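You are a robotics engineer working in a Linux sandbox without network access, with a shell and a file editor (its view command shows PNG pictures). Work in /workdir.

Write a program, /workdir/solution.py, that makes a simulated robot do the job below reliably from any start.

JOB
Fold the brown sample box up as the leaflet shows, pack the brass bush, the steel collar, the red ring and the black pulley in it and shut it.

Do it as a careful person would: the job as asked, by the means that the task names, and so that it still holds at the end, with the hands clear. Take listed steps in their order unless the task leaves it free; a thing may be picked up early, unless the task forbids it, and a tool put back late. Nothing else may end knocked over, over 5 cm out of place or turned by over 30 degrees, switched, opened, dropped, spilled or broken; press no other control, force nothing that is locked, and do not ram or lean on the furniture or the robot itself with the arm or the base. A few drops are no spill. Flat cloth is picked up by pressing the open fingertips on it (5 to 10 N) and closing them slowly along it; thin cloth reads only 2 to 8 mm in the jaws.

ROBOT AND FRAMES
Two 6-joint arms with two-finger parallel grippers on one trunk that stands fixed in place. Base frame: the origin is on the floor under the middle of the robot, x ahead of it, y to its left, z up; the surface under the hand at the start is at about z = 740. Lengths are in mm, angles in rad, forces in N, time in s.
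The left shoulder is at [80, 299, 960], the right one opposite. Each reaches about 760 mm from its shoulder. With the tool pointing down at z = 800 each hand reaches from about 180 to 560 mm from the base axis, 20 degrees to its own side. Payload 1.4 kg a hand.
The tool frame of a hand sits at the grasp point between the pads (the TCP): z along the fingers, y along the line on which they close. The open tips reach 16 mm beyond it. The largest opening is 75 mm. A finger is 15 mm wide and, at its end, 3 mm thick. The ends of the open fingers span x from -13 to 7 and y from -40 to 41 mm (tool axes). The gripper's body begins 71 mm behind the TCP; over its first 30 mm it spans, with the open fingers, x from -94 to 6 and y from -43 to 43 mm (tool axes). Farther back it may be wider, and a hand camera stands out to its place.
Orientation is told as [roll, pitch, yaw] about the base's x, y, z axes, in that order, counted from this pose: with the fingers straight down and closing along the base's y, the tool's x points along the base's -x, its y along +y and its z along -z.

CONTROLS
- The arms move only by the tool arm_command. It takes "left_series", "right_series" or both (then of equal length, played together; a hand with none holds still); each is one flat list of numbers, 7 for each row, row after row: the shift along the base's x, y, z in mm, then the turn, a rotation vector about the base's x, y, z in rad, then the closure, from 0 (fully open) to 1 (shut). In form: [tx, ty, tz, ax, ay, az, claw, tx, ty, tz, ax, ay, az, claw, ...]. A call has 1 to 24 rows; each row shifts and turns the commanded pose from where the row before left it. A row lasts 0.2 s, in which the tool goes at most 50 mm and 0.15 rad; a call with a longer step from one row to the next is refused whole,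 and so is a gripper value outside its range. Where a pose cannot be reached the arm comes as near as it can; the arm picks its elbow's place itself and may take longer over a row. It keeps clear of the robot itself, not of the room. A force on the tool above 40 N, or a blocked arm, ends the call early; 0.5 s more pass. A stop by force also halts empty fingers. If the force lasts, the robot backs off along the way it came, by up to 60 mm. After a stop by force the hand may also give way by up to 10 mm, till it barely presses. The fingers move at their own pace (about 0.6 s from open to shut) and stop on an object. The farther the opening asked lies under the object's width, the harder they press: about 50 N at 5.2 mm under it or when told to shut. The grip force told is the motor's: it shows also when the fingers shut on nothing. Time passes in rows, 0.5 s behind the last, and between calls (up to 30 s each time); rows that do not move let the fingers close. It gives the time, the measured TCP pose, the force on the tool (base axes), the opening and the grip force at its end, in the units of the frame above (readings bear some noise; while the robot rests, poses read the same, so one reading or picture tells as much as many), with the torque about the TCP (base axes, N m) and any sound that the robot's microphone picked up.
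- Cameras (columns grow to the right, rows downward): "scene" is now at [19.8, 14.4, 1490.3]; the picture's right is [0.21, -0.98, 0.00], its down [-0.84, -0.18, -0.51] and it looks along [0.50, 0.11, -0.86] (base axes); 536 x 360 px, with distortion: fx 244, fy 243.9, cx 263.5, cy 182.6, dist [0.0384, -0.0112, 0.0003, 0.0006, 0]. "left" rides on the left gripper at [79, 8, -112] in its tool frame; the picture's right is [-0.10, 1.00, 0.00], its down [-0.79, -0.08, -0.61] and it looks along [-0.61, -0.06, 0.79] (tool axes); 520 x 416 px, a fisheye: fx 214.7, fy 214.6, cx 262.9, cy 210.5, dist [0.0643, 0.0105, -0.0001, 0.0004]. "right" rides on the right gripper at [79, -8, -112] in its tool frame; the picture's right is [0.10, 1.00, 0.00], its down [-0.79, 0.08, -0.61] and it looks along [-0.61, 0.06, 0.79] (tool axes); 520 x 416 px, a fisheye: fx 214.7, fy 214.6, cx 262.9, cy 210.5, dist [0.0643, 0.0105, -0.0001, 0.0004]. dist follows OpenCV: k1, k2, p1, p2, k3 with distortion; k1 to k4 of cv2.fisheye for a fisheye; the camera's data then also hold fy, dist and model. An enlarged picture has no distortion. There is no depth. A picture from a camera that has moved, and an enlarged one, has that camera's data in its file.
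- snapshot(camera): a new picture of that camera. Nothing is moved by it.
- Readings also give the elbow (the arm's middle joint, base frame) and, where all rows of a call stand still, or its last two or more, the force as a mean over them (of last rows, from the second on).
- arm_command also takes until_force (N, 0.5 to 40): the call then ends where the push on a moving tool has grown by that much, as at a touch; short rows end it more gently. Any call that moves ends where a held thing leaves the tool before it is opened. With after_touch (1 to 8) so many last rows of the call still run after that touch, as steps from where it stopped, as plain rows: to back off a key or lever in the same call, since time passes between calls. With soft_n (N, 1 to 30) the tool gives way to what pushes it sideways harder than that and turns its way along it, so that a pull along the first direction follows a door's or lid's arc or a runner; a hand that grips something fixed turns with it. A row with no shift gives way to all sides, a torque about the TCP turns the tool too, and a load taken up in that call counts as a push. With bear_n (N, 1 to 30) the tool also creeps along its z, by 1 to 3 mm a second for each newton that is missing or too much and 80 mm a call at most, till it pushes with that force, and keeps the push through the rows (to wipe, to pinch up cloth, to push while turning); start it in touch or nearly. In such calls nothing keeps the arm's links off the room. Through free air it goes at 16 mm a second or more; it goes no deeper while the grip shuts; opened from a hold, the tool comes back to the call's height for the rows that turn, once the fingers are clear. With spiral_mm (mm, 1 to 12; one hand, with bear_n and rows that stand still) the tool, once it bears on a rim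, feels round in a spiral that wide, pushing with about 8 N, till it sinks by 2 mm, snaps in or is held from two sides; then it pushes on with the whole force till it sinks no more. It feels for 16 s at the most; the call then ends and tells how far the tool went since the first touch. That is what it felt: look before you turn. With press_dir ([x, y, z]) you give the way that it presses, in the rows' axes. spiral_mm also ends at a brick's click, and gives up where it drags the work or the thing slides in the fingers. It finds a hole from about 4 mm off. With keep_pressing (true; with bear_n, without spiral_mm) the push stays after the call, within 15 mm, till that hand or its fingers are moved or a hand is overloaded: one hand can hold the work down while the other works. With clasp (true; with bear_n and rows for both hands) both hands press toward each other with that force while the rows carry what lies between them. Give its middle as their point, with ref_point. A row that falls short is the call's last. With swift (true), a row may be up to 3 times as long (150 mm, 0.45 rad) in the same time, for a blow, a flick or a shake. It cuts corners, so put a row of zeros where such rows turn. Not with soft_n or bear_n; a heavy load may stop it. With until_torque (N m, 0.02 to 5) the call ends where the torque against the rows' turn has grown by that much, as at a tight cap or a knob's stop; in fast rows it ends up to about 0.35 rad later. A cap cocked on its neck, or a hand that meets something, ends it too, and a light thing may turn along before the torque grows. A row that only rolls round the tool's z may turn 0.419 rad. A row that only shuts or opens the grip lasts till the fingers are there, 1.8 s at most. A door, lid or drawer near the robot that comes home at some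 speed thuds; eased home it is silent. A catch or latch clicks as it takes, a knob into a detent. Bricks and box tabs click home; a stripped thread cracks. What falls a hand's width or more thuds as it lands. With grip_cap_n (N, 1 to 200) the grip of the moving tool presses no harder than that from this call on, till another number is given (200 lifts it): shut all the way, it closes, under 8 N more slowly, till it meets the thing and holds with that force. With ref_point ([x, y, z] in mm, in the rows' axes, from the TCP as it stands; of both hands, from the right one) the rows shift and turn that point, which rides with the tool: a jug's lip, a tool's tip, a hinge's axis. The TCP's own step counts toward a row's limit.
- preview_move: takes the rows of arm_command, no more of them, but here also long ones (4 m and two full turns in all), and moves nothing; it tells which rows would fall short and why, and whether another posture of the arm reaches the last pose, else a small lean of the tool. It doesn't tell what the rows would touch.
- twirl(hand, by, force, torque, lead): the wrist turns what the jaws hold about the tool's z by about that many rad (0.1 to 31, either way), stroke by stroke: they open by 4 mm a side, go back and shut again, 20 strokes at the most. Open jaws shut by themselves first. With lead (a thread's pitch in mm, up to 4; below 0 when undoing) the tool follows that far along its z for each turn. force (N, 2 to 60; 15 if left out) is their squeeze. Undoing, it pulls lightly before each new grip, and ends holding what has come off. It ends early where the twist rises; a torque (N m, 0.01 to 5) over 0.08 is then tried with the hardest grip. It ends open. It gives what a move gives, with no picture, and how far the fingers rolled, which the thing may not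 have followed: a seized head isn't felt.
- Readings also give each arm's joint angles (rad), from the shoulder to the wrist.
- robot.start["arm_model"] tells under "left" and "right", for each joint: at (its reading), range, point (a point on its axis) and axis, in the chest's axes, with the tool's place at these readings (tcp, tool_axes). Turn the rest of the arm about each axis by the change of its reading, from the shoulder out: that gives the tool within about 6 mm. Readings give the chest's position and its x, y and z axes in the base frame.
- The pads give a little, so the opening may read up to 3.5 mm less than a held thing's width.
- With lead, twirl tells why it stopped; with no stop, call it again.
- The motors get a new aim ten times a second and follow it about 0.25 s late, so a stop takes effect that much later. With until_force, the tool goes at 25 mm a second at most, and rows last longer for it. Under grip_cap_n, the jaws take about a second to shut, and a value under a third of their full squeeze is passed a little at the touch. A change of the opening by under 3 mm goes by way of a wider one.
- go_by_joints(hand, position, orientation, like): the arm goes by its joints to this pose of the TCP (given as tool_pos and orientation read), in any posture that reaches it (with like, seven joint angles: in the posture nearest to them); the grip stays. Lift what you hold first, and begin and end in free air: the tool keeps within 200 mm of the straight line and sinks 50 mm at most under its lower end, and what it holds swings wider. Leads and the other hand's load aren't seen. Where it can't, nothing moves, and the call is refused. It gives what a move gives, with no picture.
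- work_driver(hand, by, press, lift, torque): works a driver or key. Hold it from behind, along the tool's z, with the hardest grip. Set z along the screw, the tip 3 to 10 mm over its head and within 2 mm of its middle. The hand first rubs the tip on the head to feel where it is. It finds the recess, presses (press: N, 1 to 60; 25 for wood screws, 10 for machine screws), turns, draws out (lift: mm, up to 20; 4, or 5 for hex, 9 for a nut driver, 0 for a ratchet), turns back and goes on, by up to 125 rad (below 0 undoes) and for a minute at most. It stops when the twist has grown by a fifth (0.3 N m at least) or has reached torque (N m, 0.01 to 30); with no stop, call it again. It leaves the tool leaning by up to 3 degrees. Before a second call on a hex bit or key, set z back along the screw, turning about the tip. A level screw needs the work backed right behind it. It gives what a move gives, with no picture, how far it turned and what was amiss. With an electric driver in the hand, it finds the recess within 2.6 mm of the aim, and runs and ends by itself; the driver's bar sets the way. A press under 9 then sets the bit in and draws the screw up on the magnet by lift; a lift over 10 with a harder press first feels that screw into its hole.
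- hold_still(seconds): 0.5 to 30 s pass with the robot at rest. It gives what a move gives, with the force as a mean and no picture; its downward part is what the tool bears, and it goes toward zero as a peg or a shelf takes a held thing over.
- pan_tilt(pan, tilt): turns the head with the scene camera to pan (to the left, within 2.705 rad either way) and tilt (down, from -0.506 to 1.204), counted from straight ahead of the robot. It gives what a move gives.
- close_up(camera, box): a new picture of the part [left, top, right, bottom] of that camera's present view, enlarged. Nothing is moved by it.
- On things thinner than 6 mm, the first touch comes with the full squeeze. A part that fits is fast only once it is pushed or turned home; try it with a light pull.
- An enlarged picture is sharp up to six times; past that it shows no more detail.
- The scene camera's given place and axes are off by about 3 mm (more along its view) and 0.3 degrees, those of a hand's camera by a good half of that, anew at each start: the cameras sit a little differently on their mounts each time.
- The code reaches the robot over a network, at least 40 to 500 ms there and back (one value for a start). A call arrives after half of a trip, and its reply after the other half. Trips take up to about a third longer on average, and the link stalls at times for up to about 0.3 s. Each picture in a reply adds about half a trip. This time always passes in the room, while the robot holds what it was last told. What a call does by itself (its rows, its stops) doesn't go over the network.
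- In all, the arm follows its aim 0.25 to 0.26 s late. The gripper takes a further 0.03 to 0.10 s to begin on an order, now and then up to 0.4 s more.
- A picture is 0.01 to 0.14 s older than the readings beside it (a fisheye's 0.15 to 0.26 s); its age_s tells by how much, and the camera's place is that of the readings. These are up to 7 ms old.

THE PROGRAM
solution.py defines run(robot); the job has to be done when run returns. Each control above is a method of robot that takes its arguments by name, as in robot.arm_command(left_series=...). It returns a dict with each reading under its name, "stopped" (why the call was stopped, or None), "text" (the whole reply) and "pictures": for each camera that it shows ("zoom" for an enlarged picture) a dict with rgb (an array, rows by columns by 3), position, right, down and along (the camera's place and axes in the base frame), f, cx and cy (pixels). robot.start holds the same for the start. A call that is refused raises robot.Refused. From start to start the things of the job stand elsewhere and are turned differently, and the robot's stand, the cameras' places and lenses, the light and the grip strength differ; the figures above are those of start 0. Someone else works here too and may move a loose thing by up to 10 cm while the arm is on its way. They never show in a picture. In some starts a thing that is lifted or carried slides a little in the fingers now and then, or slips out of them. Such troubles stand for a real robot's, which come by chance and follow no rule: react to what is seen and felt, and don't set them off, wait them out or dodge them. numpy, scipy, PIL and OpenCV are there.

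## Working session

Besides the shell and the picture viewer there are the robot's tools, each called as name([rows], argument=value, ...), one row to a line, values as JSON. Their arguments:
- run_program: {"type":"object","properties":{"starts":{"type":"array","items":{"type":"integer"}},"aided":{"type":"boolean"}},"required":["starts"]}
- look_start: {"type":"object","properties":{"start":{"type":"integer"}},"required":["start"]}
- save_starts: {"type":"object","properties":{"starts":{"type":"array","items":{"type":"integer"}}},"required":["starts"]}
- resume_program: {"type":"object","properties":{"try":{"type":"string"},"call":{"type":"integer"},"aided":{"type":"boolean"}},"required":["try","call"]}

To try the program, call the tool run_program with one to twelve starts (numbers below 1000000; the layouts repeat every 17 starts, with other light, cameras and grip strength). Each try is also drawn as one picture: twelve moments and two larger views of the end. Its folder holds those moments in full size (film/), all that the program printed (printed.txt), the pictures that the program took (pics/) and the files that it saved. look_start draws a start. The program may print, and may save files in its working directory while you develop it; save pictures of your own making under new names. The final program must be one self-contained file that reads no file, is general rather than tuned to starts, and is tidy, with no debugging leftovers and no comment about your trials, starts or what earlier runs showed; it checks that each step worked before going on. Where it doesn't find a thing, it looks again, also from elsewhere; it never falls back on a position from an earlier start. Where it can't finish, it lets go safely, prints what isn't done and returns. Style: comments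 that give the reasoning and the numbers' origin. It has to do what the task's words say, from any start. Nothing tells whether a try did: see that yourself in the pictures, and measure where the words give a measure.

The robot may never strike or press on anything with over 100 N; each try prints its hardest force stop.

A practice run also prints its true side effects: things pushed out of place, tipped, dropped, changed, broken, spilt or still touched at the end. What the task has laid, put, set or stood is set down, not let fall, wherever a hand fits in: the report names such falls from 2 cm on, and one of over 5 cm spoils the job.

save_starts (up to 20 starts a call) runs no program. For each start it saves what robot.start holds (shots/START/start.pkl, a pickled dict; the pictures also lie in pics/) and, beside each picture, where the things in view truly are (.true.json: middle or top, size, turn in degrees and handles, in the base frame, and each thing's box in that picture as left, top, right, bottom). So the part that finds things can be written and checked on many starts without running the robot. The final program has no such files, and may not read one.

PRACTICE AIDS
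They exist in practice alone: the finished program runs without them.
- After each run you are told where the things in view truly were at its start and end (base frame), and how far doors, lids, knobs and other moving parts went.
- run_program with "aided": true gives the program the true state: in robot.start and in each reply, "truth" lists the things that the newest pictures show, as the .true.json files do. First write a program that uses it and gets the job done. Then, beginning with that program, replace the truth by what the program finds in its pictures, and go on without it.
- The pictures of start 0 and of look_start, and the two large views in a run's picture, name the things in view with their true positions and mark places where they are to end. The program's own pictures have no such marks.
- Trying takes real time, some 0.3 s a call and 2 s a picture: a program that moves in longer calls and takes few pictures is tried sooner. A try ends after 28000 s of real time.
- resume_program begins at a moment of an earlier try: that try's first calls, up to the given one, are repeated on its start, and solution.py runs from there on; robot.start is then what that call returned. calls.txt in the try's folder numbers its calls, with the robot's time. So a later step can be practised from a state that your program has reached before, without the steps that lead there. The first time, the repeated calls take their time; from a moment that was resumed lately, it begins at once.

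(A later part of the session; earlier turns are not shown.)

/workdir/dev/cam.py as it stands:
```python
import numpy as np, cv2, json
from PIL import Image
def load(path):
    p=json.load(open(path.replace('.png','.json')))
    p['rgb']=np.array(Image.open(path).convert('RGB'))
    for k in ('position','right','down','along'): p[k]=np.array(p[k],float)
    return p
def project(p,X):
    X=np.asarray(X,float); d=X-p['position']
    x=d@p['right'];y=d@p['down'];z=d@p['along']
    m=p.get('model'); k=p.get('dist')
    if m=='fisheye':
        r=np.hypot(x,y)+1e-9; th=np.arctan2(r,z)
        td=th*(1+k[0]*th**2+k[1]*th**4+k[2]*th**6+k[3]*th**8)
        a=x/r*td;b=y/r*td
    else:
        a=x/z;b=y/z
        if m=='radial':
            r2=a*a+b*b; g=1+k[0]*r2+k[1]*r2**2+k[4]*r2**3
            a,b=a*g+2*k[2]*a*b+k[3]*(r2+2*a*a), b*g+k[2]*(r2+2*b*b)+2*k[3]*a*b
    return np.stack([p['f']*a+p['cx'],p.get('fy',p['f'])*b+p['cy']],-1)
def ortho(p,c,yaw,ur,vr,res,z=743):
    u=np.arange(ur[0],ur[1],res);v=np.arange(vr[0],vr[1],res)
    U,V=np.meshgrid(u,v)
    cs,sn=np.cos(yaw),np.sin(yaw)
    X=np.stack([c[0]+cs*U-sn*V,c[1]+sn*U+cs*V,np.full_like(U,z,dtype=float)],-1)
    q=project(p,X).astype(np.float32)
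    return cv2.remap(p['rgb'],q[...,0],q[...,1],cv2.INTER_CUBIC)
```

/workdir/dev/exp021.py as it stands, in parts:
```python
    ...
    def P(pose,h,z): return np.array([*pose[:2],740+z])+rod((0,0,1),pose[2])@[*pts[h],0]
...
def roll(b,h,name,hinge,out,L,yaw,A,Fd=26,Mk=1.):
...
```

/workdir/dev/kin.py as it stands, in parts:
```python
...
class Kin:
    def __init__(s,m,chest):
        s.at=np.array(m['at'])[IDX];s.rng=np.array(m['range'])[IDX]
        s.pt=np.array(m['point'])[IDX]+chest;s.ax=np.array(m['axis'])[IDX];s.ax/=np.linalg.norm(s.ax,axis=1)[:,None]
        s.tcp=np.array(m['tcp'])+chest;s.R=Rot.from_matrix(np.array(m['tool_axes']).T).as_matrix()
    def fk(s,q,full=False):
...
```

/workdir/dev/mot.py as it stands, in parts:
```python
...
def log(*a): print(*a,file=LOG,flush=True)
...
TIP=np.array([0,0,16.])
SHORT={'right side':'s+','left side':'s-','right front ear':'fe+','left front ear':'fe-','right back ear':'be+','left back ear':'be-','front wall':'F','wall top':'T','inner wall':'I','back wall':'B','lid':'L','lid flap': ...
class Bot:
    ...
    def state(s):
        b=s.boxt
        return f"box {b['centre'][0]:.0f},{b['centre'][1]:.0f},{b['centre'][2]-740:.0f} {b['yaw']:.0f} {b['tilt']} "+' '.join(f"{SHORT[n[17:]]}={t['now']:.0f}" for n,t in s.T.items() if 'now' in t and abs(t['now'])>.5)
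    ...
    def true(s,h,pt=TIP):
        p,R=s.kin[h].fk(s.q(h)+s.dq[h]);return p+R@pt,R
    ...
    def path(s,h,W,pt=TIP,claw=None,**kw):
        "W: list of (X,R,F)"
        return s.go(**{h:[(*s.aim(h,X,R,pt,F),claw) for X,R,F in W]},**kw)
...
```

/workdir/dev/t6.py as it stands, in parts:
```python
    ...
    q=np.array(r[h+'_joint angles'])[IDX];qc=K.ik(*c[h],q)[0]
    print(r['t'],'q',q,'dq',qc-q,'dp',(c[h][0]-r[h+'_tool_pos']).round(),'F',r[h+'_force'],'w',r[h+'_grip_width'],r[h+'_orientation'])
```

View /workdir/v/a.png

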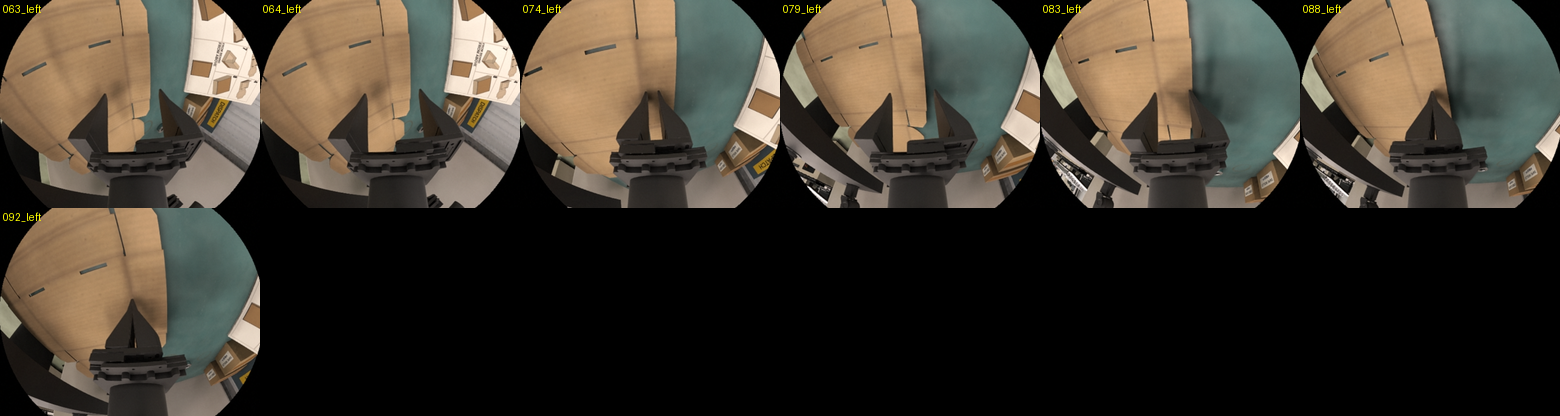

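```bash
cd /workdir; cp solution.py dev/exp023.py
python3 - <<'E'
import pickle,numpy as np
np.set_printoptions(precision=3,suppress=True,linewidth=150)
for k,v in pickle.load(open('/workdir/dev/cal.pkl','rb')).items(): print(k,v)
st=pickle.load(open('/workdir/shots/0/start.pkl','rb'))
for k,p in st['pictures'].items(): print(k,{a:(b if a!='rgb' else b.shape) for a,b in p.items()})
E
cat runs/019_start0/pics/014_zoom.json; python3 - <<'E'
import sys,pickle,json,glob,numpy as np
sys.path.insert(0,'/workdir/dev')
from cam import *
for s in range(17):
    st=pickle.load(open(f'/workdir/shots/{s}/start.pkl','rb'));o=[]
    for k,p in st['pictures'].items():
        f=p['rgb'].astype(float)+8;c=np.log(f[...,0])-.5*np.log(f[...,1]*f[...,2]);h,e=np.histogram(c[f.sum(2)>90],np.arange(-.9,.9,.03));e=e[:-1]+.015
        o.append('%s %.2f %.2f %.2f'%(k[0],e[np.argmax(h*(e<-.2))],e[np.argmax(h*(abs(e)<.2))],e[np.argmax(h*(e>.2))]))
    print(s,' | '.join(o))
E
```

```text
(0, 'left') [-0.016  0.048 -0.078  0.114 -0.005 -0.038 -0.037 -0.404  3.451 -0.004  0.002  0.   ]
(0, 'right') [ 0.006  0.011 -0.013  0.021  0.034 -0.03  -1.617  0.556  0.657  0.001  0.001 -0.   ]
(10, 'left') [-0.016  0.008 -0.005  0.013 -0.021 -0.038 -0.456  0.653  1.084 -0.003  0.001  0.   ]
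(10, 'right') [-0.03   0.024 -0.021  0.066  0.005 -0.001  0.936  2.017 -1.739 -0.005  0.002 -0.001]
scene {'position': array([  19.8,   14.4, 1490.3]), 'right': array([ 0.214, -0.977,  0.   ]), 'down': array([-0.84 , -0.184, -0.51 ]), 'along': array([ 0.499,  0.11 , -0.86 ]), 'f': 244.0, 'cx': 263.5, 'cy': 182.6, 'fy': 243.9, 'dist': array([ 0.038, -0.011,  0.   ,  0.001,  0.   ]), 'model': 'radial', 'age_s': 0.025, 'rgb': (360, 536, 3)}
right {'position': array([ 189.5,  -58.1, 1061.7]), 'right': array([-0.101,  0.995, -0.003]), 'down': array([0.784, 0.081, 0.615]), 'along': array([ 0.612,  0.06 , -0.788]), 'f': 214.7, 'cx': 262.9, 'cy': 210.5, 'fy': 214.6, 'dist': array([ 0.064,  0.011, -0.   ,  0.   ]), 'model': 'fisheye', 'age_s': 0.167, 'rgb': (416, 520, 3)}
left {'position': array([ 221.4,  300.2, 1062.9]), 'right': array([0.095, 0.995, 0.005]), 'down': array([ 0.776, -0.077,  0.626]), 'along': array([ 0.623, -0.056, -0.78 ]), 'f': 214.7, 'cx': 262.9, 'cy': 210.5, 'fy': 214.6, 'dist': array([ 0.064,  0.011, -0.   ,  0.   ]), 'model': 'fisheye', 'age_s': 0.244, 'rgb': (416, 520, 3)}
{"position": [498.2, 185.3, 880.3], "right": [0.9845, -0.1749, 0.0113], "down": [-0.1424, -0.7608, 0.6332], "along": [-0.1022, -0.6251, -0.7739], "f": 732.8, "cx": 148.9, "cy": 355.4, "age_s": 0.23}0 s -0.22 0.11 0.38 | r -0.22 0.08 0.35 | l -0.22 0.11 0.38
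1 s -0.28 0.02 0.29 | r -0.34 -0.01 0.26 | l -0.31 -0.04 0.26
2 s -0.22 0.08 0.38 | r -0.22 0.08 0.32 | l -0.22 0.05 0.38
3 s -0.25 0.02 0.32 | r -0.22 0.08 0.35 | l -0.25 -0.01 0.32
4 s -0.22 0.02 0.32 | r -0.22 0.05 0.35 | l -0.31 -0.04 0.26
5 s -0.25 0.02 0.32 | r -0.28 0.02 0.32 | l -0.22 0.08 0.38
6 s -0.22 0.05 0.35 | r -0.25 0.08 0.35 | l -0.22 0.08 0.38
7 s -0.25 0.02 0.29 | r -0.25 0.02 0.32 | l -0.22 0.05 0.35
8 s -0.22 0.05 0.35 | r -0.22 0.08 0.38 | l -0.22 0.05 0.38
9 s -0.25 -0.01 0.29 | r -0.22 0.11 0.41 | l -0.25 0.05 0.32
10 s -0.31 -0.04 0.26 | r -0.34 -0.07 0.23 | l -0.31 -0.07 0.26
11 s -0.22 0.11 0.41 | r -0.22 0.08 0.38 | l -0.22 0.08 0.41
12 s -0.22 0.05 0.35 | r -0.22 0.11 0.41 | l -0.22 0.08 0.38
13 s -0.22 0.02 0.35 | r -0.25 0.02 0.32 | l -0.31 -0.04 0.29
14 s -0.22 0.08 0.38 | r -0.22 0.05 0.38 | l -0.25 -0.01 0.32
15 s -0.25 0.02 0.29 | r -0.28 0.02 0.29 | l -0.25 -0.01 0.32
16 s -0.25 0.02 0.32 | r -0.25 0.05 0.29 | l -0.31 -0.04 0.26
```

```bash
cd /workdir; cat > dev/core.py <<'E'
import cv2
import numpy as np
from scipy.spatial import cKDTree
from scipy.spatial.transform import Rotation

rad, deg = np.radians, np.degrees
X, Y, Z = np.eye(3)
HANDS = ('left', 'right')
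TABLE = 740.0   # height of the bench top, from the job sheet
CARD = 3.0      # thickness of the board


# ---------------------------------------------------------------- small geometry

def unit(v):
    return v / (np.linalg.norm(v, axis=-1, keepdims=True) + 1e-12)


def turn(axis, angle):
    """Rotation matrix about a unit axis."""
    c, s = np.cos(angle), np.sin(angle)
    x, y, z = axis
    k = 1 - c
    return np.array([[c + x * x * k, x * y * k - z * s, x * z * k + y * s],
                     [y * x * k + z * s, c + y * y * k, y * z * k - x * s],
                     [z * x * k - y * s, z * y * k + x * s, c + z * z * k]])


def from_vector(v):
    angle = np.linalg.norm(v)
    return turn(np.asarray(v) / angle, angle) if angle > 1e-12 else np.eye(3)


def to_vector(R):
    return Rotation.from_matrix(R).as_rotvec()


def in_polygon(poly, pts):
    a, b, y = poly, np.roll(poly, -1, 0), pts[:, 1:2]
    rise = np.where(b[:, 1] == a[:, 1], 1e-9, b[:, 1] - a[:, 1])
    cross = ((a[:, 1] > y) != (b[:, 1] > y)) & (pts[:, :1] < a[:, 0] + (b[:, 0] - a[:, 0]) * (y - a[:, 1]) / rise)
    return cross.sum(1) % 2 == 1


# ---------------------------------------------------------------- the box

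class Panel:
    """One flat piece of the blank. Its hinge runs through `at`; `out` points from there into the piece."""

    def __init__(self, parent, at, out, outline):
        self.parent = parent
        self.at, self.out = np.array([*at, 0.]), np.array([*out, 0.])
        self.axis = np.cross(self.out, Z)
        self.poly = np.array(outline, float)
        self.width = ((self.poly - self.at[:2]) @ self.out[:2]).max()
        pts, normals = [], []
        for a, b in zip(self.poly, np.roll(self.poly, -1, 0)):
            length = np.linalg.norm(b - a)
            if length > 8:
                n = max(1, round(length / 6))
                pts += [[*(a + (b - a) * (i + .5) / n), 0] for i in range(n)]
                normals += [[(b - a)[1] / length, (a - b)[0] / length, 0]] * n
        self.rim, self.rim_normal = np.array(pts), np.array(normals)
        low, high = self.poly.min(0) + 2, self.poly.max(0)
        grid = np.mgrid[low[0]:high[0]:9, low[1]:high[1]:9].reshape(2, -1).T
        grid = grid[in_polygon(self.poly, grid)]
        self.face = np.c_[grid, np.zeros(len(grid))]


def cut_pattern():
    """The blank as measured on enlarged pictures (mm). Origin: middle of the floor; v runs toward the lid."""
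    def both(half):
        return half + [(-u, v) for u, v in half[::-1]]

    p = {'floor': Panel(None, (0, 0), (0, 1), both([(91.5, -76.5), (91.5, 76.5)])),
         'front': Panel('floor', (0, -76.5), (0, -1), both([(91.5, -125), (91.5, -76.5)])),
         'top': Panel('front', (0, -125), (0, -1), both([(89, -131), (89, -125)])),
         'inner': Panel('top', (0, -131), (0, -1), both(
             [(33.5, -178), (35.5, -181), (65.5, -181), (67.5, -178), (86.3, -178), (88.7, -131)])),
         'back': Panel('floor', (0, 76.5), (0, 1), both([(91.5, 76.5), (91.5, 125)])),
         'lid': Panel('back', (0, 125), (0, 1), both([(87.5, 125), (87.5, 268)])),
         'flap': Panel('lid', (0, 268), (0, 1), both([(82, 268), (71, 307)]))}
    for s, k in ((1, '+'), (-1, '-')):
        def side(outline):
            return [(s * u, v) for u, v in outline][::s]

        p['side' + k] = Panel('floor', (s * 91.5, 0), (s, 0), side(
            [(91.5, -73.5), (139.5, -73.5), (139.5, 73.5), (91.5, 73.5)]))
        p['front ear' + k] = Panel('side' + k, (s * 116, -73.5), (0, -1), side(
            [(94.5, -133.5), (128, -133.5), (137.5, -113.5), (137.5, -73.5), (94.5, -73.5)]))
        p['back ear' + k] = Panel('side' + k, (s * 116, 73.5), (0, 1), side(
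            [(94.5, 73.5), (137.5, 73.5), (137.5, 108.3), (128, 128.3), (94.5, 128.3)]))
        p['wing' + k] = Panel('lid', (s * 87.5, 210), (s, 0), side(
            [(87.5, 130.5), (95, 132), (103, 138), (116, 153), (127, 175), (127, 245), (87.5, 260)]))
    return p


PANELS = cut_pattern()
HINGES = list(PANELS)[1:]


def ancestry(name):
    return [] if name == 'floor' else [name] + ancestry(PANELS[name].parent)


def place_panels(pose, angles):
    """For each panel (R, t) that takes points of the flat pattern (z = 0 mid-card) to the base frame."""
    frames = {'floor': (turn(Z, pose[2]), np.array([pose[0], pose[1], TABLE + CARD / 2]))}
    for name in HINGES:
        p = PANELS[name]
        R, t = frames[p.parent]
        fold = turn(p.axis, rad(angles[name]))
        frames[name] = R @ fold, t + R @ (p.at - fold @ p.at)
    return frames


def card_depth(frames, eye, pts):
    """How far along the ray from the eye through each point card is first met, in mm past that point."""
    rays = pts - eye
    far = np.linalg.norm(rays, axis=1)
    depth = np.full(len(pts), np.inf)
    for name, (R, t) in frames.items():
        o, d = (eye - t) @ R, rays @ R
        k = (np.sign(o[2]) * CARD / 2 - o[2]) / np.where(abs(d[:, 2]) < 1e-9, 1e-9, d[:, 2])
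        hit = (k > 0) & in_polygon(PANELS[name].poly, o[:2] + d[:, :2] * k[:, None])
        depth[hit] = np.minimum(depth[hit], ((k - 1) * far)[hit])
    return depth


# ---------------------------------------------------------------- the arms

class Chain:
    """Kinematics of one arm from robot.start['arm_model']; its third entry is a joint this arm lacks."""
    USED = [0, 1, 3, 4, 5, 6]

    def __init__(self, model, chest):
        self.at, self.range = np.array(model['at'])[self.USED], np.array(model['range'])[self.USED]
        self.point = np.array(model['point'])[self.USED] + chest
        self.axis = unit(np.array(model['axis'])[self.USED])
        self.tcp = np.array(model['tcp']) + chest
        self.R = Rotation.from_matrix(np.array(model['tool_axes']).T).as_matrix()

    def forward(self, q):
        """TCP, tool axes, and a point on and the direction of every joint's axis."""
        R, t, points, axes = np.eye(3), np.zeros(3), np.empty((6, 3)), np.empty((6, 3))
        for i in range(6):
            points[i], axes[i] = R @ self.point[i] + t, R @ self.axis[i]
            R = R @ turn(self.axis[i], q[i] - self.at[i])
            t = points[i] - R @ self.point[i]
        return R @ self.tcp + t, R @ self.R, points, axes

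    def inverse(self, p, R, q):
        """Joint angles nearest to q for a tool pose, and the miss in mm (200 mm stand for 1 rad)."""
        for _ in range(40):
            p1, R1, points, axes = self.forward(q)
            miss = np.r_[p - p1, 200 * to_vector(R @ R1.T)]
            if np.linalg.norm(miss) < 0.05:
                break
            J = np.c_[np.cross(axes, p1 - points), 200 * axes].T
            step = np.linalg.solve(J.T @ J + 25 * np.eye(6), J.T @ miss)
            q, before = np.clip(q + step * min(1, 0.5 / abs(step).max()), *self.range.T), q
            if abs(q - before).max() < 1e-4:
                break
        return q, np.linalg.norm(miss)


def read_pose(reply, hand):
    R = Rotation.from_euler('xyz', reply[hand + '_orientation']).as_matrix() @ np.diag([-1., 1, -1])
    return np.array(reply[hand + '_tool_pos']), R


# ---------------------------------------------------------------- pictures

class View:
    """A picture with its camera. `tint` is about +0.3 on brown card, 0 on grey and -0.3 on the green bench."""

    def __init__(self, picture, grey=None):
        self.data = picture
        self.eye = np.array(picture['position'], float)
        self.R = Rotation.from_matrix(np.array([picture[k] for k in ('right', 'down', 'along')]).T).as_matrix()
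        self.rgb = cv2.GaussianBlur(picture['rgb'].astype(np.float32), (0, 0), 0.7)
        r, g, b = np.moveaxis(self.rgb + 8, 2, 0)
        tint = np.log(r / np.sqrt(g * b))
        if grey is None:
            # Each camera has its own colour cast; the card is the commonest warm colour in a wide view.
            count, bins = np.histogram(tint[r > 50], np.arange(0.18, 0.5, 0.02))
            grey = bins[count.argmax()] + 0.01 - 0.3
        self.grey, self.tint = grey, (tint - grey).astype(np.float32)
        self.warmth = (r * np.exp(-grey) - (g + b) / 2).astype(np.float32)
        self.shade = np.log(r + g + b).astype(np.float32)

    def project(self, pts):
        d = self.data
        x, y, z = np.moveaxis((pts - self.eye) @ self.R, -1, 0)
        k = d.get('dist')
        if d.get('model') == 'fisheye':
            r = np.hypot(x, y) + 1e-9
            t = np.arctan2(r, z)
            scale = t * (1 + k[0] * t ** 2 + k[1] * t ** 4 + k[2] * t ** 6 + k[3] * t ** 8) / r
            a, b = x * scale, y * scale
        else:
            a, b = x / np.maximum(z, 1), y / np.maximum(z, 1)
            if d.get('model') == 'radial':
                r2 = np.minimum(a * a + b * b, 3)
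                scale = 1 + k[0] * r2 + k[1] * r2 ** 2 + k[4] * r2 ** 3
                a, b = (a * scale + 2 * k[2] * a * b + k[3] * (r2 + 2 * a * a),
                        b * scale + k[2] * (r2 + 2 * b * b) + 2 * k[3] * a * b)
        return np.stack([d['f'] * a + d['cx'], d.get('fy', d['f']) * b + d['cy']], -1)

    @staticmethod
    def sample(plane, px):
        """Values of an image plane at pixel positions of shape (n, m, 2); NaN outside the picture."""
        px = px.astype(np.float32)
        return cv2.remap(plane, px[..., 0], px[..., 1], cv2.INTER_LINEAR, borderValue=np.nan)


def outline(view, frames):
    """Visible points on the card's edges: owner panel, place, pixel, outward image normal, bench behind?"""
    owner, pts, out, face = [], [], [], []
    for i, (name, (R, t)) in enumerate(frames.items()):
        p = PANELS[name]
        owner += [i] * len(p.rim)
        pts.append(p.rim @ R.T + t)
        out.append(p.rim_normal @ R.T)
        face.append(np.tile(R[:, 2], (len(p.rim), 1)))
    owner, pts, out, face = np.array(owner), np.concatenate(pts), np.concatenate(out), np.concatenate(face)
    ray, along = unit(pts - view.eye), np.cross(face, out)
    across = unit(np.cross(along, ray))
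    across *= np.sign((across * out).sum(1))[:, None]
    # Of the two corners of the cut edge, the one that sticks out farther makes the outline.
    pts = pts + face * np.sign((face * across).sum(1))[:, None] * CARD / 2
    behind = np.minimum(card_depth(frames, view.eye, pts + across), card_depth(frames, view.eye, pts + 5 * across))
    keep = (behind > 12) & (card_depth(frames, view.eye, pts - across) > -8) & (abs((along * ray).sum(1)) < 0.95)
    owner, pts, across, along, behind = owner[keep], pts[keep], across[keep], along[keep], behind[keep]
    px = view.project(pts)
    tangent = unit(view.project(pts + along) - px)
    normal = np.c_[tangent[:, 1], -tangent[:, 0]]
    normal *= np.sign((normal * (view.project(pts + across) - px)).sum(1))[:, None]
    return owner, pts, px, normal, np.isinf(behind)


def edge_strength(view, px, normal, free, reach):
    """Evidence (0..1) for a card edge at each half pixel within `reach` along the normals."""
    offsets = np.arange(-reach - 3, reach + 3.01, 0.5)
    line = px[:, None] + offsets[None, :, None] * normal[:, None]
    tint, warmth, shade = (view.sample(plane, line) for plane in (view.tint, view.warmth, view.shade))
    with np.errstate(invalid='ignore'):
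        inside_card = tint[:, :-12] > 0.15
        step = (warmth[:, 4:-8] - warmth[:, 8:-4]) / (abs(warmth[:, :-12]) + abs(warmth[:, 12:]) + 15)
        on_bench = np.where(inside_card & (tint[:, 12:] < -0.1), step, 0)
        on_card = np.where(inside_card & (tint[:, 12:] > 0.15), abs(shade[:, 4:-8] - shade[:, 8:-4]) * 3, 0)
    return offsets[6:-6], np.nan_to_num(np.where(free[:, None], on_bench, on_card))


class Tracker:
    """Kalman filter over the box (place, turn, 14 creases) and the errors of both arms and the head camera.

    An arm's error is a set of joint offsets: a lasting part, and a part that holds near the last look only
    (play and sag change with the posture). So a look from a hand gives that hand's place relative to the box.
    """
    POSE, ANGLES, HEAD = slice(0, 3), slice(3, 17), slice(17, 23)
    LASTING = {'left': slice(23, 29), 'right': slice(29, 35)}
    LOCAL = {'left': slice(35, 41), 'right': slice(41, 47)}
    LOCAL_SPREAD = np.array([.005, .005, .008, .015, .015, .015])

    def __init__(self, chains):
        self.chains = chains
        self.x = np.zeros(47)
        # The job sheet's figures: head camera 3 mm and 0.3 degrees, hands 2 to 6 degrees in all.
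        self.P = np.diag(np.r_[20, 20, .1, [.3] * 14, [3] * 3, [.005] * 3, [.02, .03, .03, .05, .03, .03] * 2,
                               self.LOCAL_SPREAD, self.LOCAL_SPREAD] ** 2)
        self.grey = {}

    @property
    def pose(self):
        return self.x[self.POSE]

    @property
    def angles(self):
        return dict(zip(HINGES, self.x[self.ANGLES]))

    def frames(self, **changed):
        return place_panels(self.pose, {**self.angles, **changed})

    def offsets(self, hand):
        return self.x[self.LASTING[hand]] + self.x[self.LOCAL[hand]]

    def forget(self, index, value, spread):
        self.x[index] = value
        self.P[index, :] = self.P[:, index] = 0
        self.P[index, index] = np.square(spread)

    def set_angle(self, name, value, spread):
        self.forget(3 + HINGES.index(name), value, spread)

    def spread(self, name):
        i = 3 + HINGES.index(name)
        return np.sqrt(self.P[i, i])

    def loosen(self, mm, turned):
        self.P[[0, 1, 2], [0, 1, 2]] += np.square([mm, mm, turned])

    def view(self, picture, camera, q=None):
        """Wrap a new picture; q: the joint readings of the hand that carries the camera."""
        view = View(picture, self.grey.get(camera))
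        self.grey[camera] = view.grey
        view.camera, view.q, view.given = camera, q, (view.eye, view.R)
        if camera in HANDS:
            self.forget(np.r_[self.LOCAL[camera]], 0, self.LOCAL_SPREAD)
        self.correct(view)
        return view

    def correct(self, view):
        eye, R = view.given
        if view.camera in HANDS:
            chain = self.chains[view.camera]
            p0, R0 = chain.forward(view.q)[:2]
            p1, R1, view.points, view.axes = chain.forward(view.q + self.offsets(view.camera))
            view.eye, view.R = p1 + R1 @ R0.T @ (eye - p0), R1 @ R0.T @ R
        else:
            view.eye, view.R = eye + self.x[self.HEAD][:3], from_vector(self.x[self.HEAD][3:]) @ R

    def jacobian(self, view, frames, owner, pts, px, normal):
        """How far each outline point moves along its image normal for a unit change of each state."""
        g = np.stack([((view.project(pts + 0.1 * e) - px) * normal).sum(1) / 0.1 for e in np.eye(3)], 1)

        def swing(point, axis):
            return (np.cross(axis, pts - point) * g).sum(1)

        J = np.zeros((len(pts), len(self.x)))
        J[:, :2], J[:, 2] = g[:, :2], swing(frames['floor'][1], Z)
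        for i, name in enumerate(HINGES):
            R, t = frames[name]
            carried = np.array([name in ancestry(other) for other in PANELS])[owner]
            J[:, 3 + i] = carried * rad(swing(R @ PANELS[name].at + t, R @ PANELS[name].axis))
        if view.camera in HANDS:
            J[:, self.LASTING[view.camera]] = J[:, self.LOCAL[view.camera]] = np.stack(
                [-swing(p, a) for p, a in zip(view.points, view.axes)], 1)
        else:
            J[:, self.HEAD] = -np.c_[g, np.stack([swing(view.eye, e) for e in np.eye(3)], 1)]
        return J

    def fit(self, view, reaches=(24, 16, 10, 6, 4, 3, 2)):
        """Pull the model onto the edges in the picture; returns the share and number of edge points met."""
        x0, weight0 = self.x.copy(), np.linalg.inv(self.P)
        for reach in reaches:
            self.correct(view)
            frames = self.frames()
            owner, pts, px, normal, free = outline(view, frames)
            if len(pts) < 10:
                self.x = x0
                return 0, 0
            offsets, strength = edge_strength(view, px, normal, free, reach)
            best = (strength * np.exp(-(offsets / (1.5 * reach)) ** 2)).argmax(1).clip(2, len(offsets) - 3)
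            near = np.take_along_axis(strength, best[:, None] + np.arange(-2, 3), 1)
            peak = (near - near[:, 2:3] / 2).clip(0)
            error = offsets[best] + 0.5 * (peak @ np.arange(-2, 3)) / (peak.sum(1) + 1e-9)
            # Card on card is a faint cue that creases and shadows mimic: trust it only close up, and less.
            trust = (near[:, 2] > 0.15) * np.where(free, 1, 0.3 * (reach <= 6))
            J = self.jacobian(view, frames, owner, pts, px, normal)
            sigma, step = max(reach / 3, 0.8), np.zeros(len(x0))
            for _ in range(6):
                # Neighbouring points share their errors, so four of them count as one.
                w = trust / (1 + ((error - J @ step) / (1.5 * sigma)) ** 2) ** 2 / sigma ** 2 / 4
                information = J.T @ (J * w[:, None]) + weight0
                step = np.linalg.solve(information, J.T @ (w * error) - weight0 @ (self.x - x0))
            self.x = self.x + step
        self.P = np.linalg.inv(information)
        self.correct(view)
        met = (trust > 0) & (abs(error - J @ step) < 1.5)
        # A point that should be card but shows bench, or the other way round, speaks against the fit.
        with np.errstate(invalid='ignore'):
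            tint = view.sample(view.tint, px[:, None] + np.array([-4, 4])[None, :, None] * normal[:, None])
            wrong = (tint[:, 0] < -0.15) | (free & (tint[:, 1] > 0.2))
        return met.sum() / max(1, met.sum() + (wrong & ~met).sum()), int((met & free).sum())

    def search(self, view, centre, radius, turns):
        """Coarse place and turn of the box from its colour: card inside the outline, none just outside."""
        frames = place_panels((0, 0, 0), self.angles)
        inner = np.concatenate([PANELS[n].face @ R.T + t for n, (R, t) in frames.items()])[::4]
        outer = np.concatenate([(PANELS[n].rim + 12 * PANELS[n].rim_normal) @ R.T + t
                                for n, (R, t) in frames.items()])
        evidence = np.clip(view.tint / 0.2, -1, 1)
        best = (-np.inf, None)
        for pitch, spin in ((12, turns), (4, rad([-4, -2, 0, 2, 4]))):
            shifts = np.mgrid[-radius:radius + 1:pitch, -radius:radius + 1:pitch, :1].reshape(3, -1).T + [*centre, 0]
            for yaw in spin + (0 if best[1] is None else best[1][2]):
                R = turn(Z, yaw)
                rim = outer[np.isinf(card_depth(frames, (view.eye - [*centre, 0]) @ R, outer))][::2]
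                seen = [np.nan_to_num(view.sample(evidence, view.project(p @ R.T + shifts[:, None])))
                        for p in (inner, rim)]
                score = seen[0].mean(1) - seen[1].mean(1)
                if score.max() > best[0]:
                    best = score.max(), np.r_[shifts[score.argmax(), :2], yaw]
            centre, radius = best[1][:2], 12
        self.forget(np.arange(3), best[1], [8, 8, 0.04])
        return best[0]
E
cat > dev/dbg.py <<'E'
from core import *
def overlay(view,frames,k=1):
    im=cv2.resize(view.data['rgb'],None,fx=k,fy=k,interpolation=cv2.INTER_CUBIC).copy()
    o,p,px,n,free=outline(view,frames)
    for a,f in zip((px+.5)*k-.5,free):
        if np.all(abs(a)<5000): cv2.circle(im,tuple((a*16).astype(int)),14,(0,255,255) if f else (255,0,255),-1,cv2.LINE_AA,4)
    return im
def sheet(ims,cols,scale=1,f='/workdir/v/a.png'):
    h=max(i.shape[0] for i in ims);w=max(i.shape[1] for i in ims);W=np.zeros((h*-(-len(ims)//cols),w*cols,3),np.uint8)
    for k,i in enumerate(ims): W[k//cols*h:k//cols*h+i.shape[0],k%cols*w:k%cols*w+i.shape[1]]=i
    cv2.imwrite(f,cv2.resize(W,None,fx=scale,fy=scale,interpolation=cv2.INTER_AREA)[...,::-1])
E
cat > dev/t7.py <<'E'
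import sys,pickle,json,glob,time;sys.path.insert(0,'dev')
from dbg import *
np.set_printoptions(precision=1,suppress=True,linewidth=170)
ims=[]
for s in range(17):
    st=pickle.load(open(f'shots/{s}/start.pkl','rb'));t0=time.time()
    b=[t for t in json.load(open(f'shots/{s}/pics/000_scene.true.json'))['things'] if t['name']=='brown sample box'][0]
    T=Tracker({h:Chain(st['arm_model'][h],np.array(st['chest position'])) for h in HANDS})
    v=T.view(st['pictures']['scene'],'scene');sc=T.search(v,(410,0),240,rad(np.arange(0,360,8)));t1=time.time();r=[T.fit(v,(6,4,3,2))]
    e=lambda:np.r_[T.pose[:2]-b['centre'][:2],(deg(T.pose[2])-b['yaw']+180)%360-180];e0=e()
    for h in HANDS:
        v=T.view(st['pictures'][h],h,np.array(st[h+'_joint angles'])[Chain.USED]);r.append(T.fit(v));ims.append(overlay(v,T.frames()))
    print(s,round(sc,2),e0,e(),[(round(a,2),n) for a,n in r],round(t1-t0,1),round(time.time()-t1,1))
sheet(ims[:12],4,.7)
E
python3 dev/t7.py | sed 's/np.float64//g'
```

```text
0 1.48 [4.3 8.6 0.2] [-1.2  4.8  0.4] [((0.96), 175), ((0.98), 209), ((0.98), 183)] 3.2 0.3
1 1.56 [-3.   1.5  0.1] [-1.8 -0.2  0.2] [((0.95), 171), ((0.96), 146), ((0.98), 164)] 3.4 0.2
2 1.62 [-1.3 -2.9 -0.4] [-2.2 -1.2 -0.6] [((0.95), 186), ((1.0), 230), ((0.97), 136)] 3.0 0.2
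3 1.46 [-1.  -1.6 -0.2] [-1.3 -2.2 -0.1] [((0.95), 161), ((0.97), 184), ((0.99), 187)] 3.1 0.2
4 1.51 [ 0.1 -3.5  0.2] [ 0.9 -3.9  0.1] [((0.97), 183), ((0.97), 186), ((0.98), 200)] 3.1 0.2
5 1.47 [0.1 3.9 0.2] [ 4.6  2.4 -0.2] [((0.95), 160), ((0.99), 221), ((0.99), 201)] 3.1 0.2
6 1.72 [ 0.2  3.  -0.3] [ 1.5  1.9 -0.5] [((0.96), 199), ((0.98), 207), ((0.99), 212)] 3.8 0.3
7 1.68 [2.3 0.6 0. ] [-1.2  0.7  0.1] [((0.96), 200), ((0.98), 222), ((0.98), 201)] 3.7 0.2
8 1.39 [ 0.5 -1.2 -0.2] [ 1.2 -0.6 -0.2] [((0.94), 133), ((0.99), 236), ((0.99), 224)] 3.2 0.2
9 1.48 [-3.  -1.   0.2] [-1.1 -1.  -0. ] [((0.93), 176), ((0.97), 197), ((0.97), 186)] 3.0 0.2
10 1.49 [ 4.1  0.7 -0.2] [-0.2 -1.9 -0.2] [((0.95), 162), ((0.99), 200), ((0.98), 184)] 3.0 0.2
11 1.79 [ 1.   0.5 -0.4] [ 0.2  0.4 -0.4] [((0.97), 222), ((0.97), 241), ((0.97), 225)] 3.9 0.3
12 1.15 [ 2.1  1.6 -0.5] [-1.  -0.1 -0.3] [((0.93), 111), ((0.98), 189), ((0.96), 186)] 4.1 0.3
13 1.49 [4.3 3.3 0.6] [4.7 0.5 0.7] [((0.95), 158), ((0.98), 218), ((0.98), 205)] 3.8 0.2
14 1.61 [-3.3  3.1  0. ] [-7.3  1.4  0.2] [((0.95), 190), ((0.98), 217), ((0.98), 211)] 3.0 0.2
15 1.57 [ 3.1 -2.7  0.2] [ 3.  -2.3  0.2] [((0.94), 188), ((0.98), 207), ((0.99), 211)] 5.1 0.4
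16 1.47 [3.8 4.4 0.2] [1.4 2.1 0.1] [((0.96), 152), ((0.96), 207), ((0.98), 212)] 3.0 0.2
```

View /workdir/v/a.png

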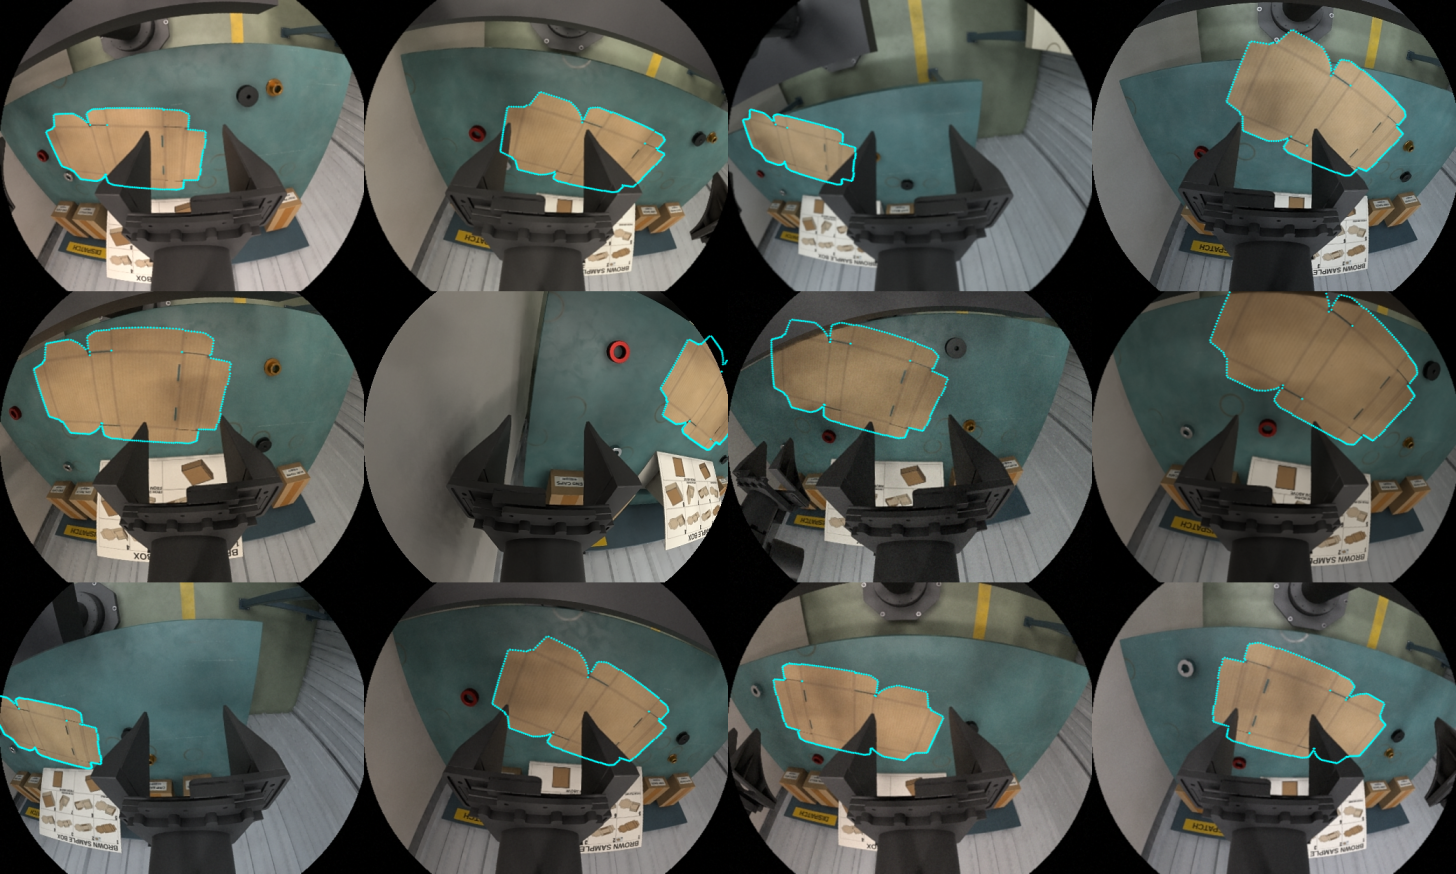

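```bash
cd /workdir; ls dev; wc -l dev/core.py
python3 - <<'E'
import pickle
r=pickle.load(open('/workdir/runs/021_start0/cmd.pkl','rb'))[-1][2];print(r)
E
```

```text
__pycache__
boxm.py
cal.pkl
cal1.py
cal2.py
cam.py
core.py
dbg.py
exp018.py
exp021.py
exp023.py
geo.py
kin.py
last.sh
m.py
mot.py
t1.py
t2.py
t3.py
t4.py
t5.py
t6.py
t7.py
397 dev/core.py
{'stopped': None, 't': 75.5, 'left_tool_pos': [428.6, 105.0, 773.1], 'left_orientation': [0.626, -0.11, -1.653], 'left_force': [5.5, -0.7, 15.9], 'left_moment': [0.14, 0.21, -0.03], 'left_grip_width': 43.1, 'left_grip_force': 14.6, 'left_joint angles': [0.677, 0.571, 0.0, 2.215, -0.23, 1.829, -1.019], 'left_elbow': [186.8, 197.9, 1182.1], 'right_tool_pos': [303.5, -293.9, 913.1], 'right_orientation': [0.037, -0.016, -0.039], 'right_force': [-0.6, 1.1, -0.7], 'right_moment': [-0.03, -0.02, -0.03], 'right_grip_width': 0.0, 'right_grip_force': 37.4, 'right_joint angles': [-0.005, 0.079, 0.0, 2.011, 1.035, 1.534, 0.033], 'right_elbow': [101.1, -300.0, 1223.0], "left joints allow a turn about the tool's z of": [1.047, -3.142], 'chest position': [-0.3, -0.1, 959.9], 'chest axes': [[1.0, 0.0, 0.0001], [0.0, 1.0, 0.0001], [-0.0001, -0.0001, 1.0]], 'head pan, tilt': [0.216, 1.035]}
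```

```bash
cd /workdir; ls; ls dev runs
```

```text
dev
pics
runs
shots
solution.py
start0
v
dev:
__pycache__
boxm.py
cal.pkl
cal1.py
cal2.py
cam.py
core.py
dbg.py
exp018.py
exp021.py
exp023.py
geo.py
kin.py
last.sh
m.py
mot.py
t1.py
t2.py
t3.py
t4.py
t5.py
t6.py
t7.py

runs:
002_start0
003_start0
004_start0
005_start0
005_start10
006_start0
007_start0
008_start0
009_start0
010_start0
011_start0
012_start0
013_start0
014_start0
015_start0
016_start0
017_start0
018_start0
019_start0
020_start0
021_start0
022_start0
023_start0
```

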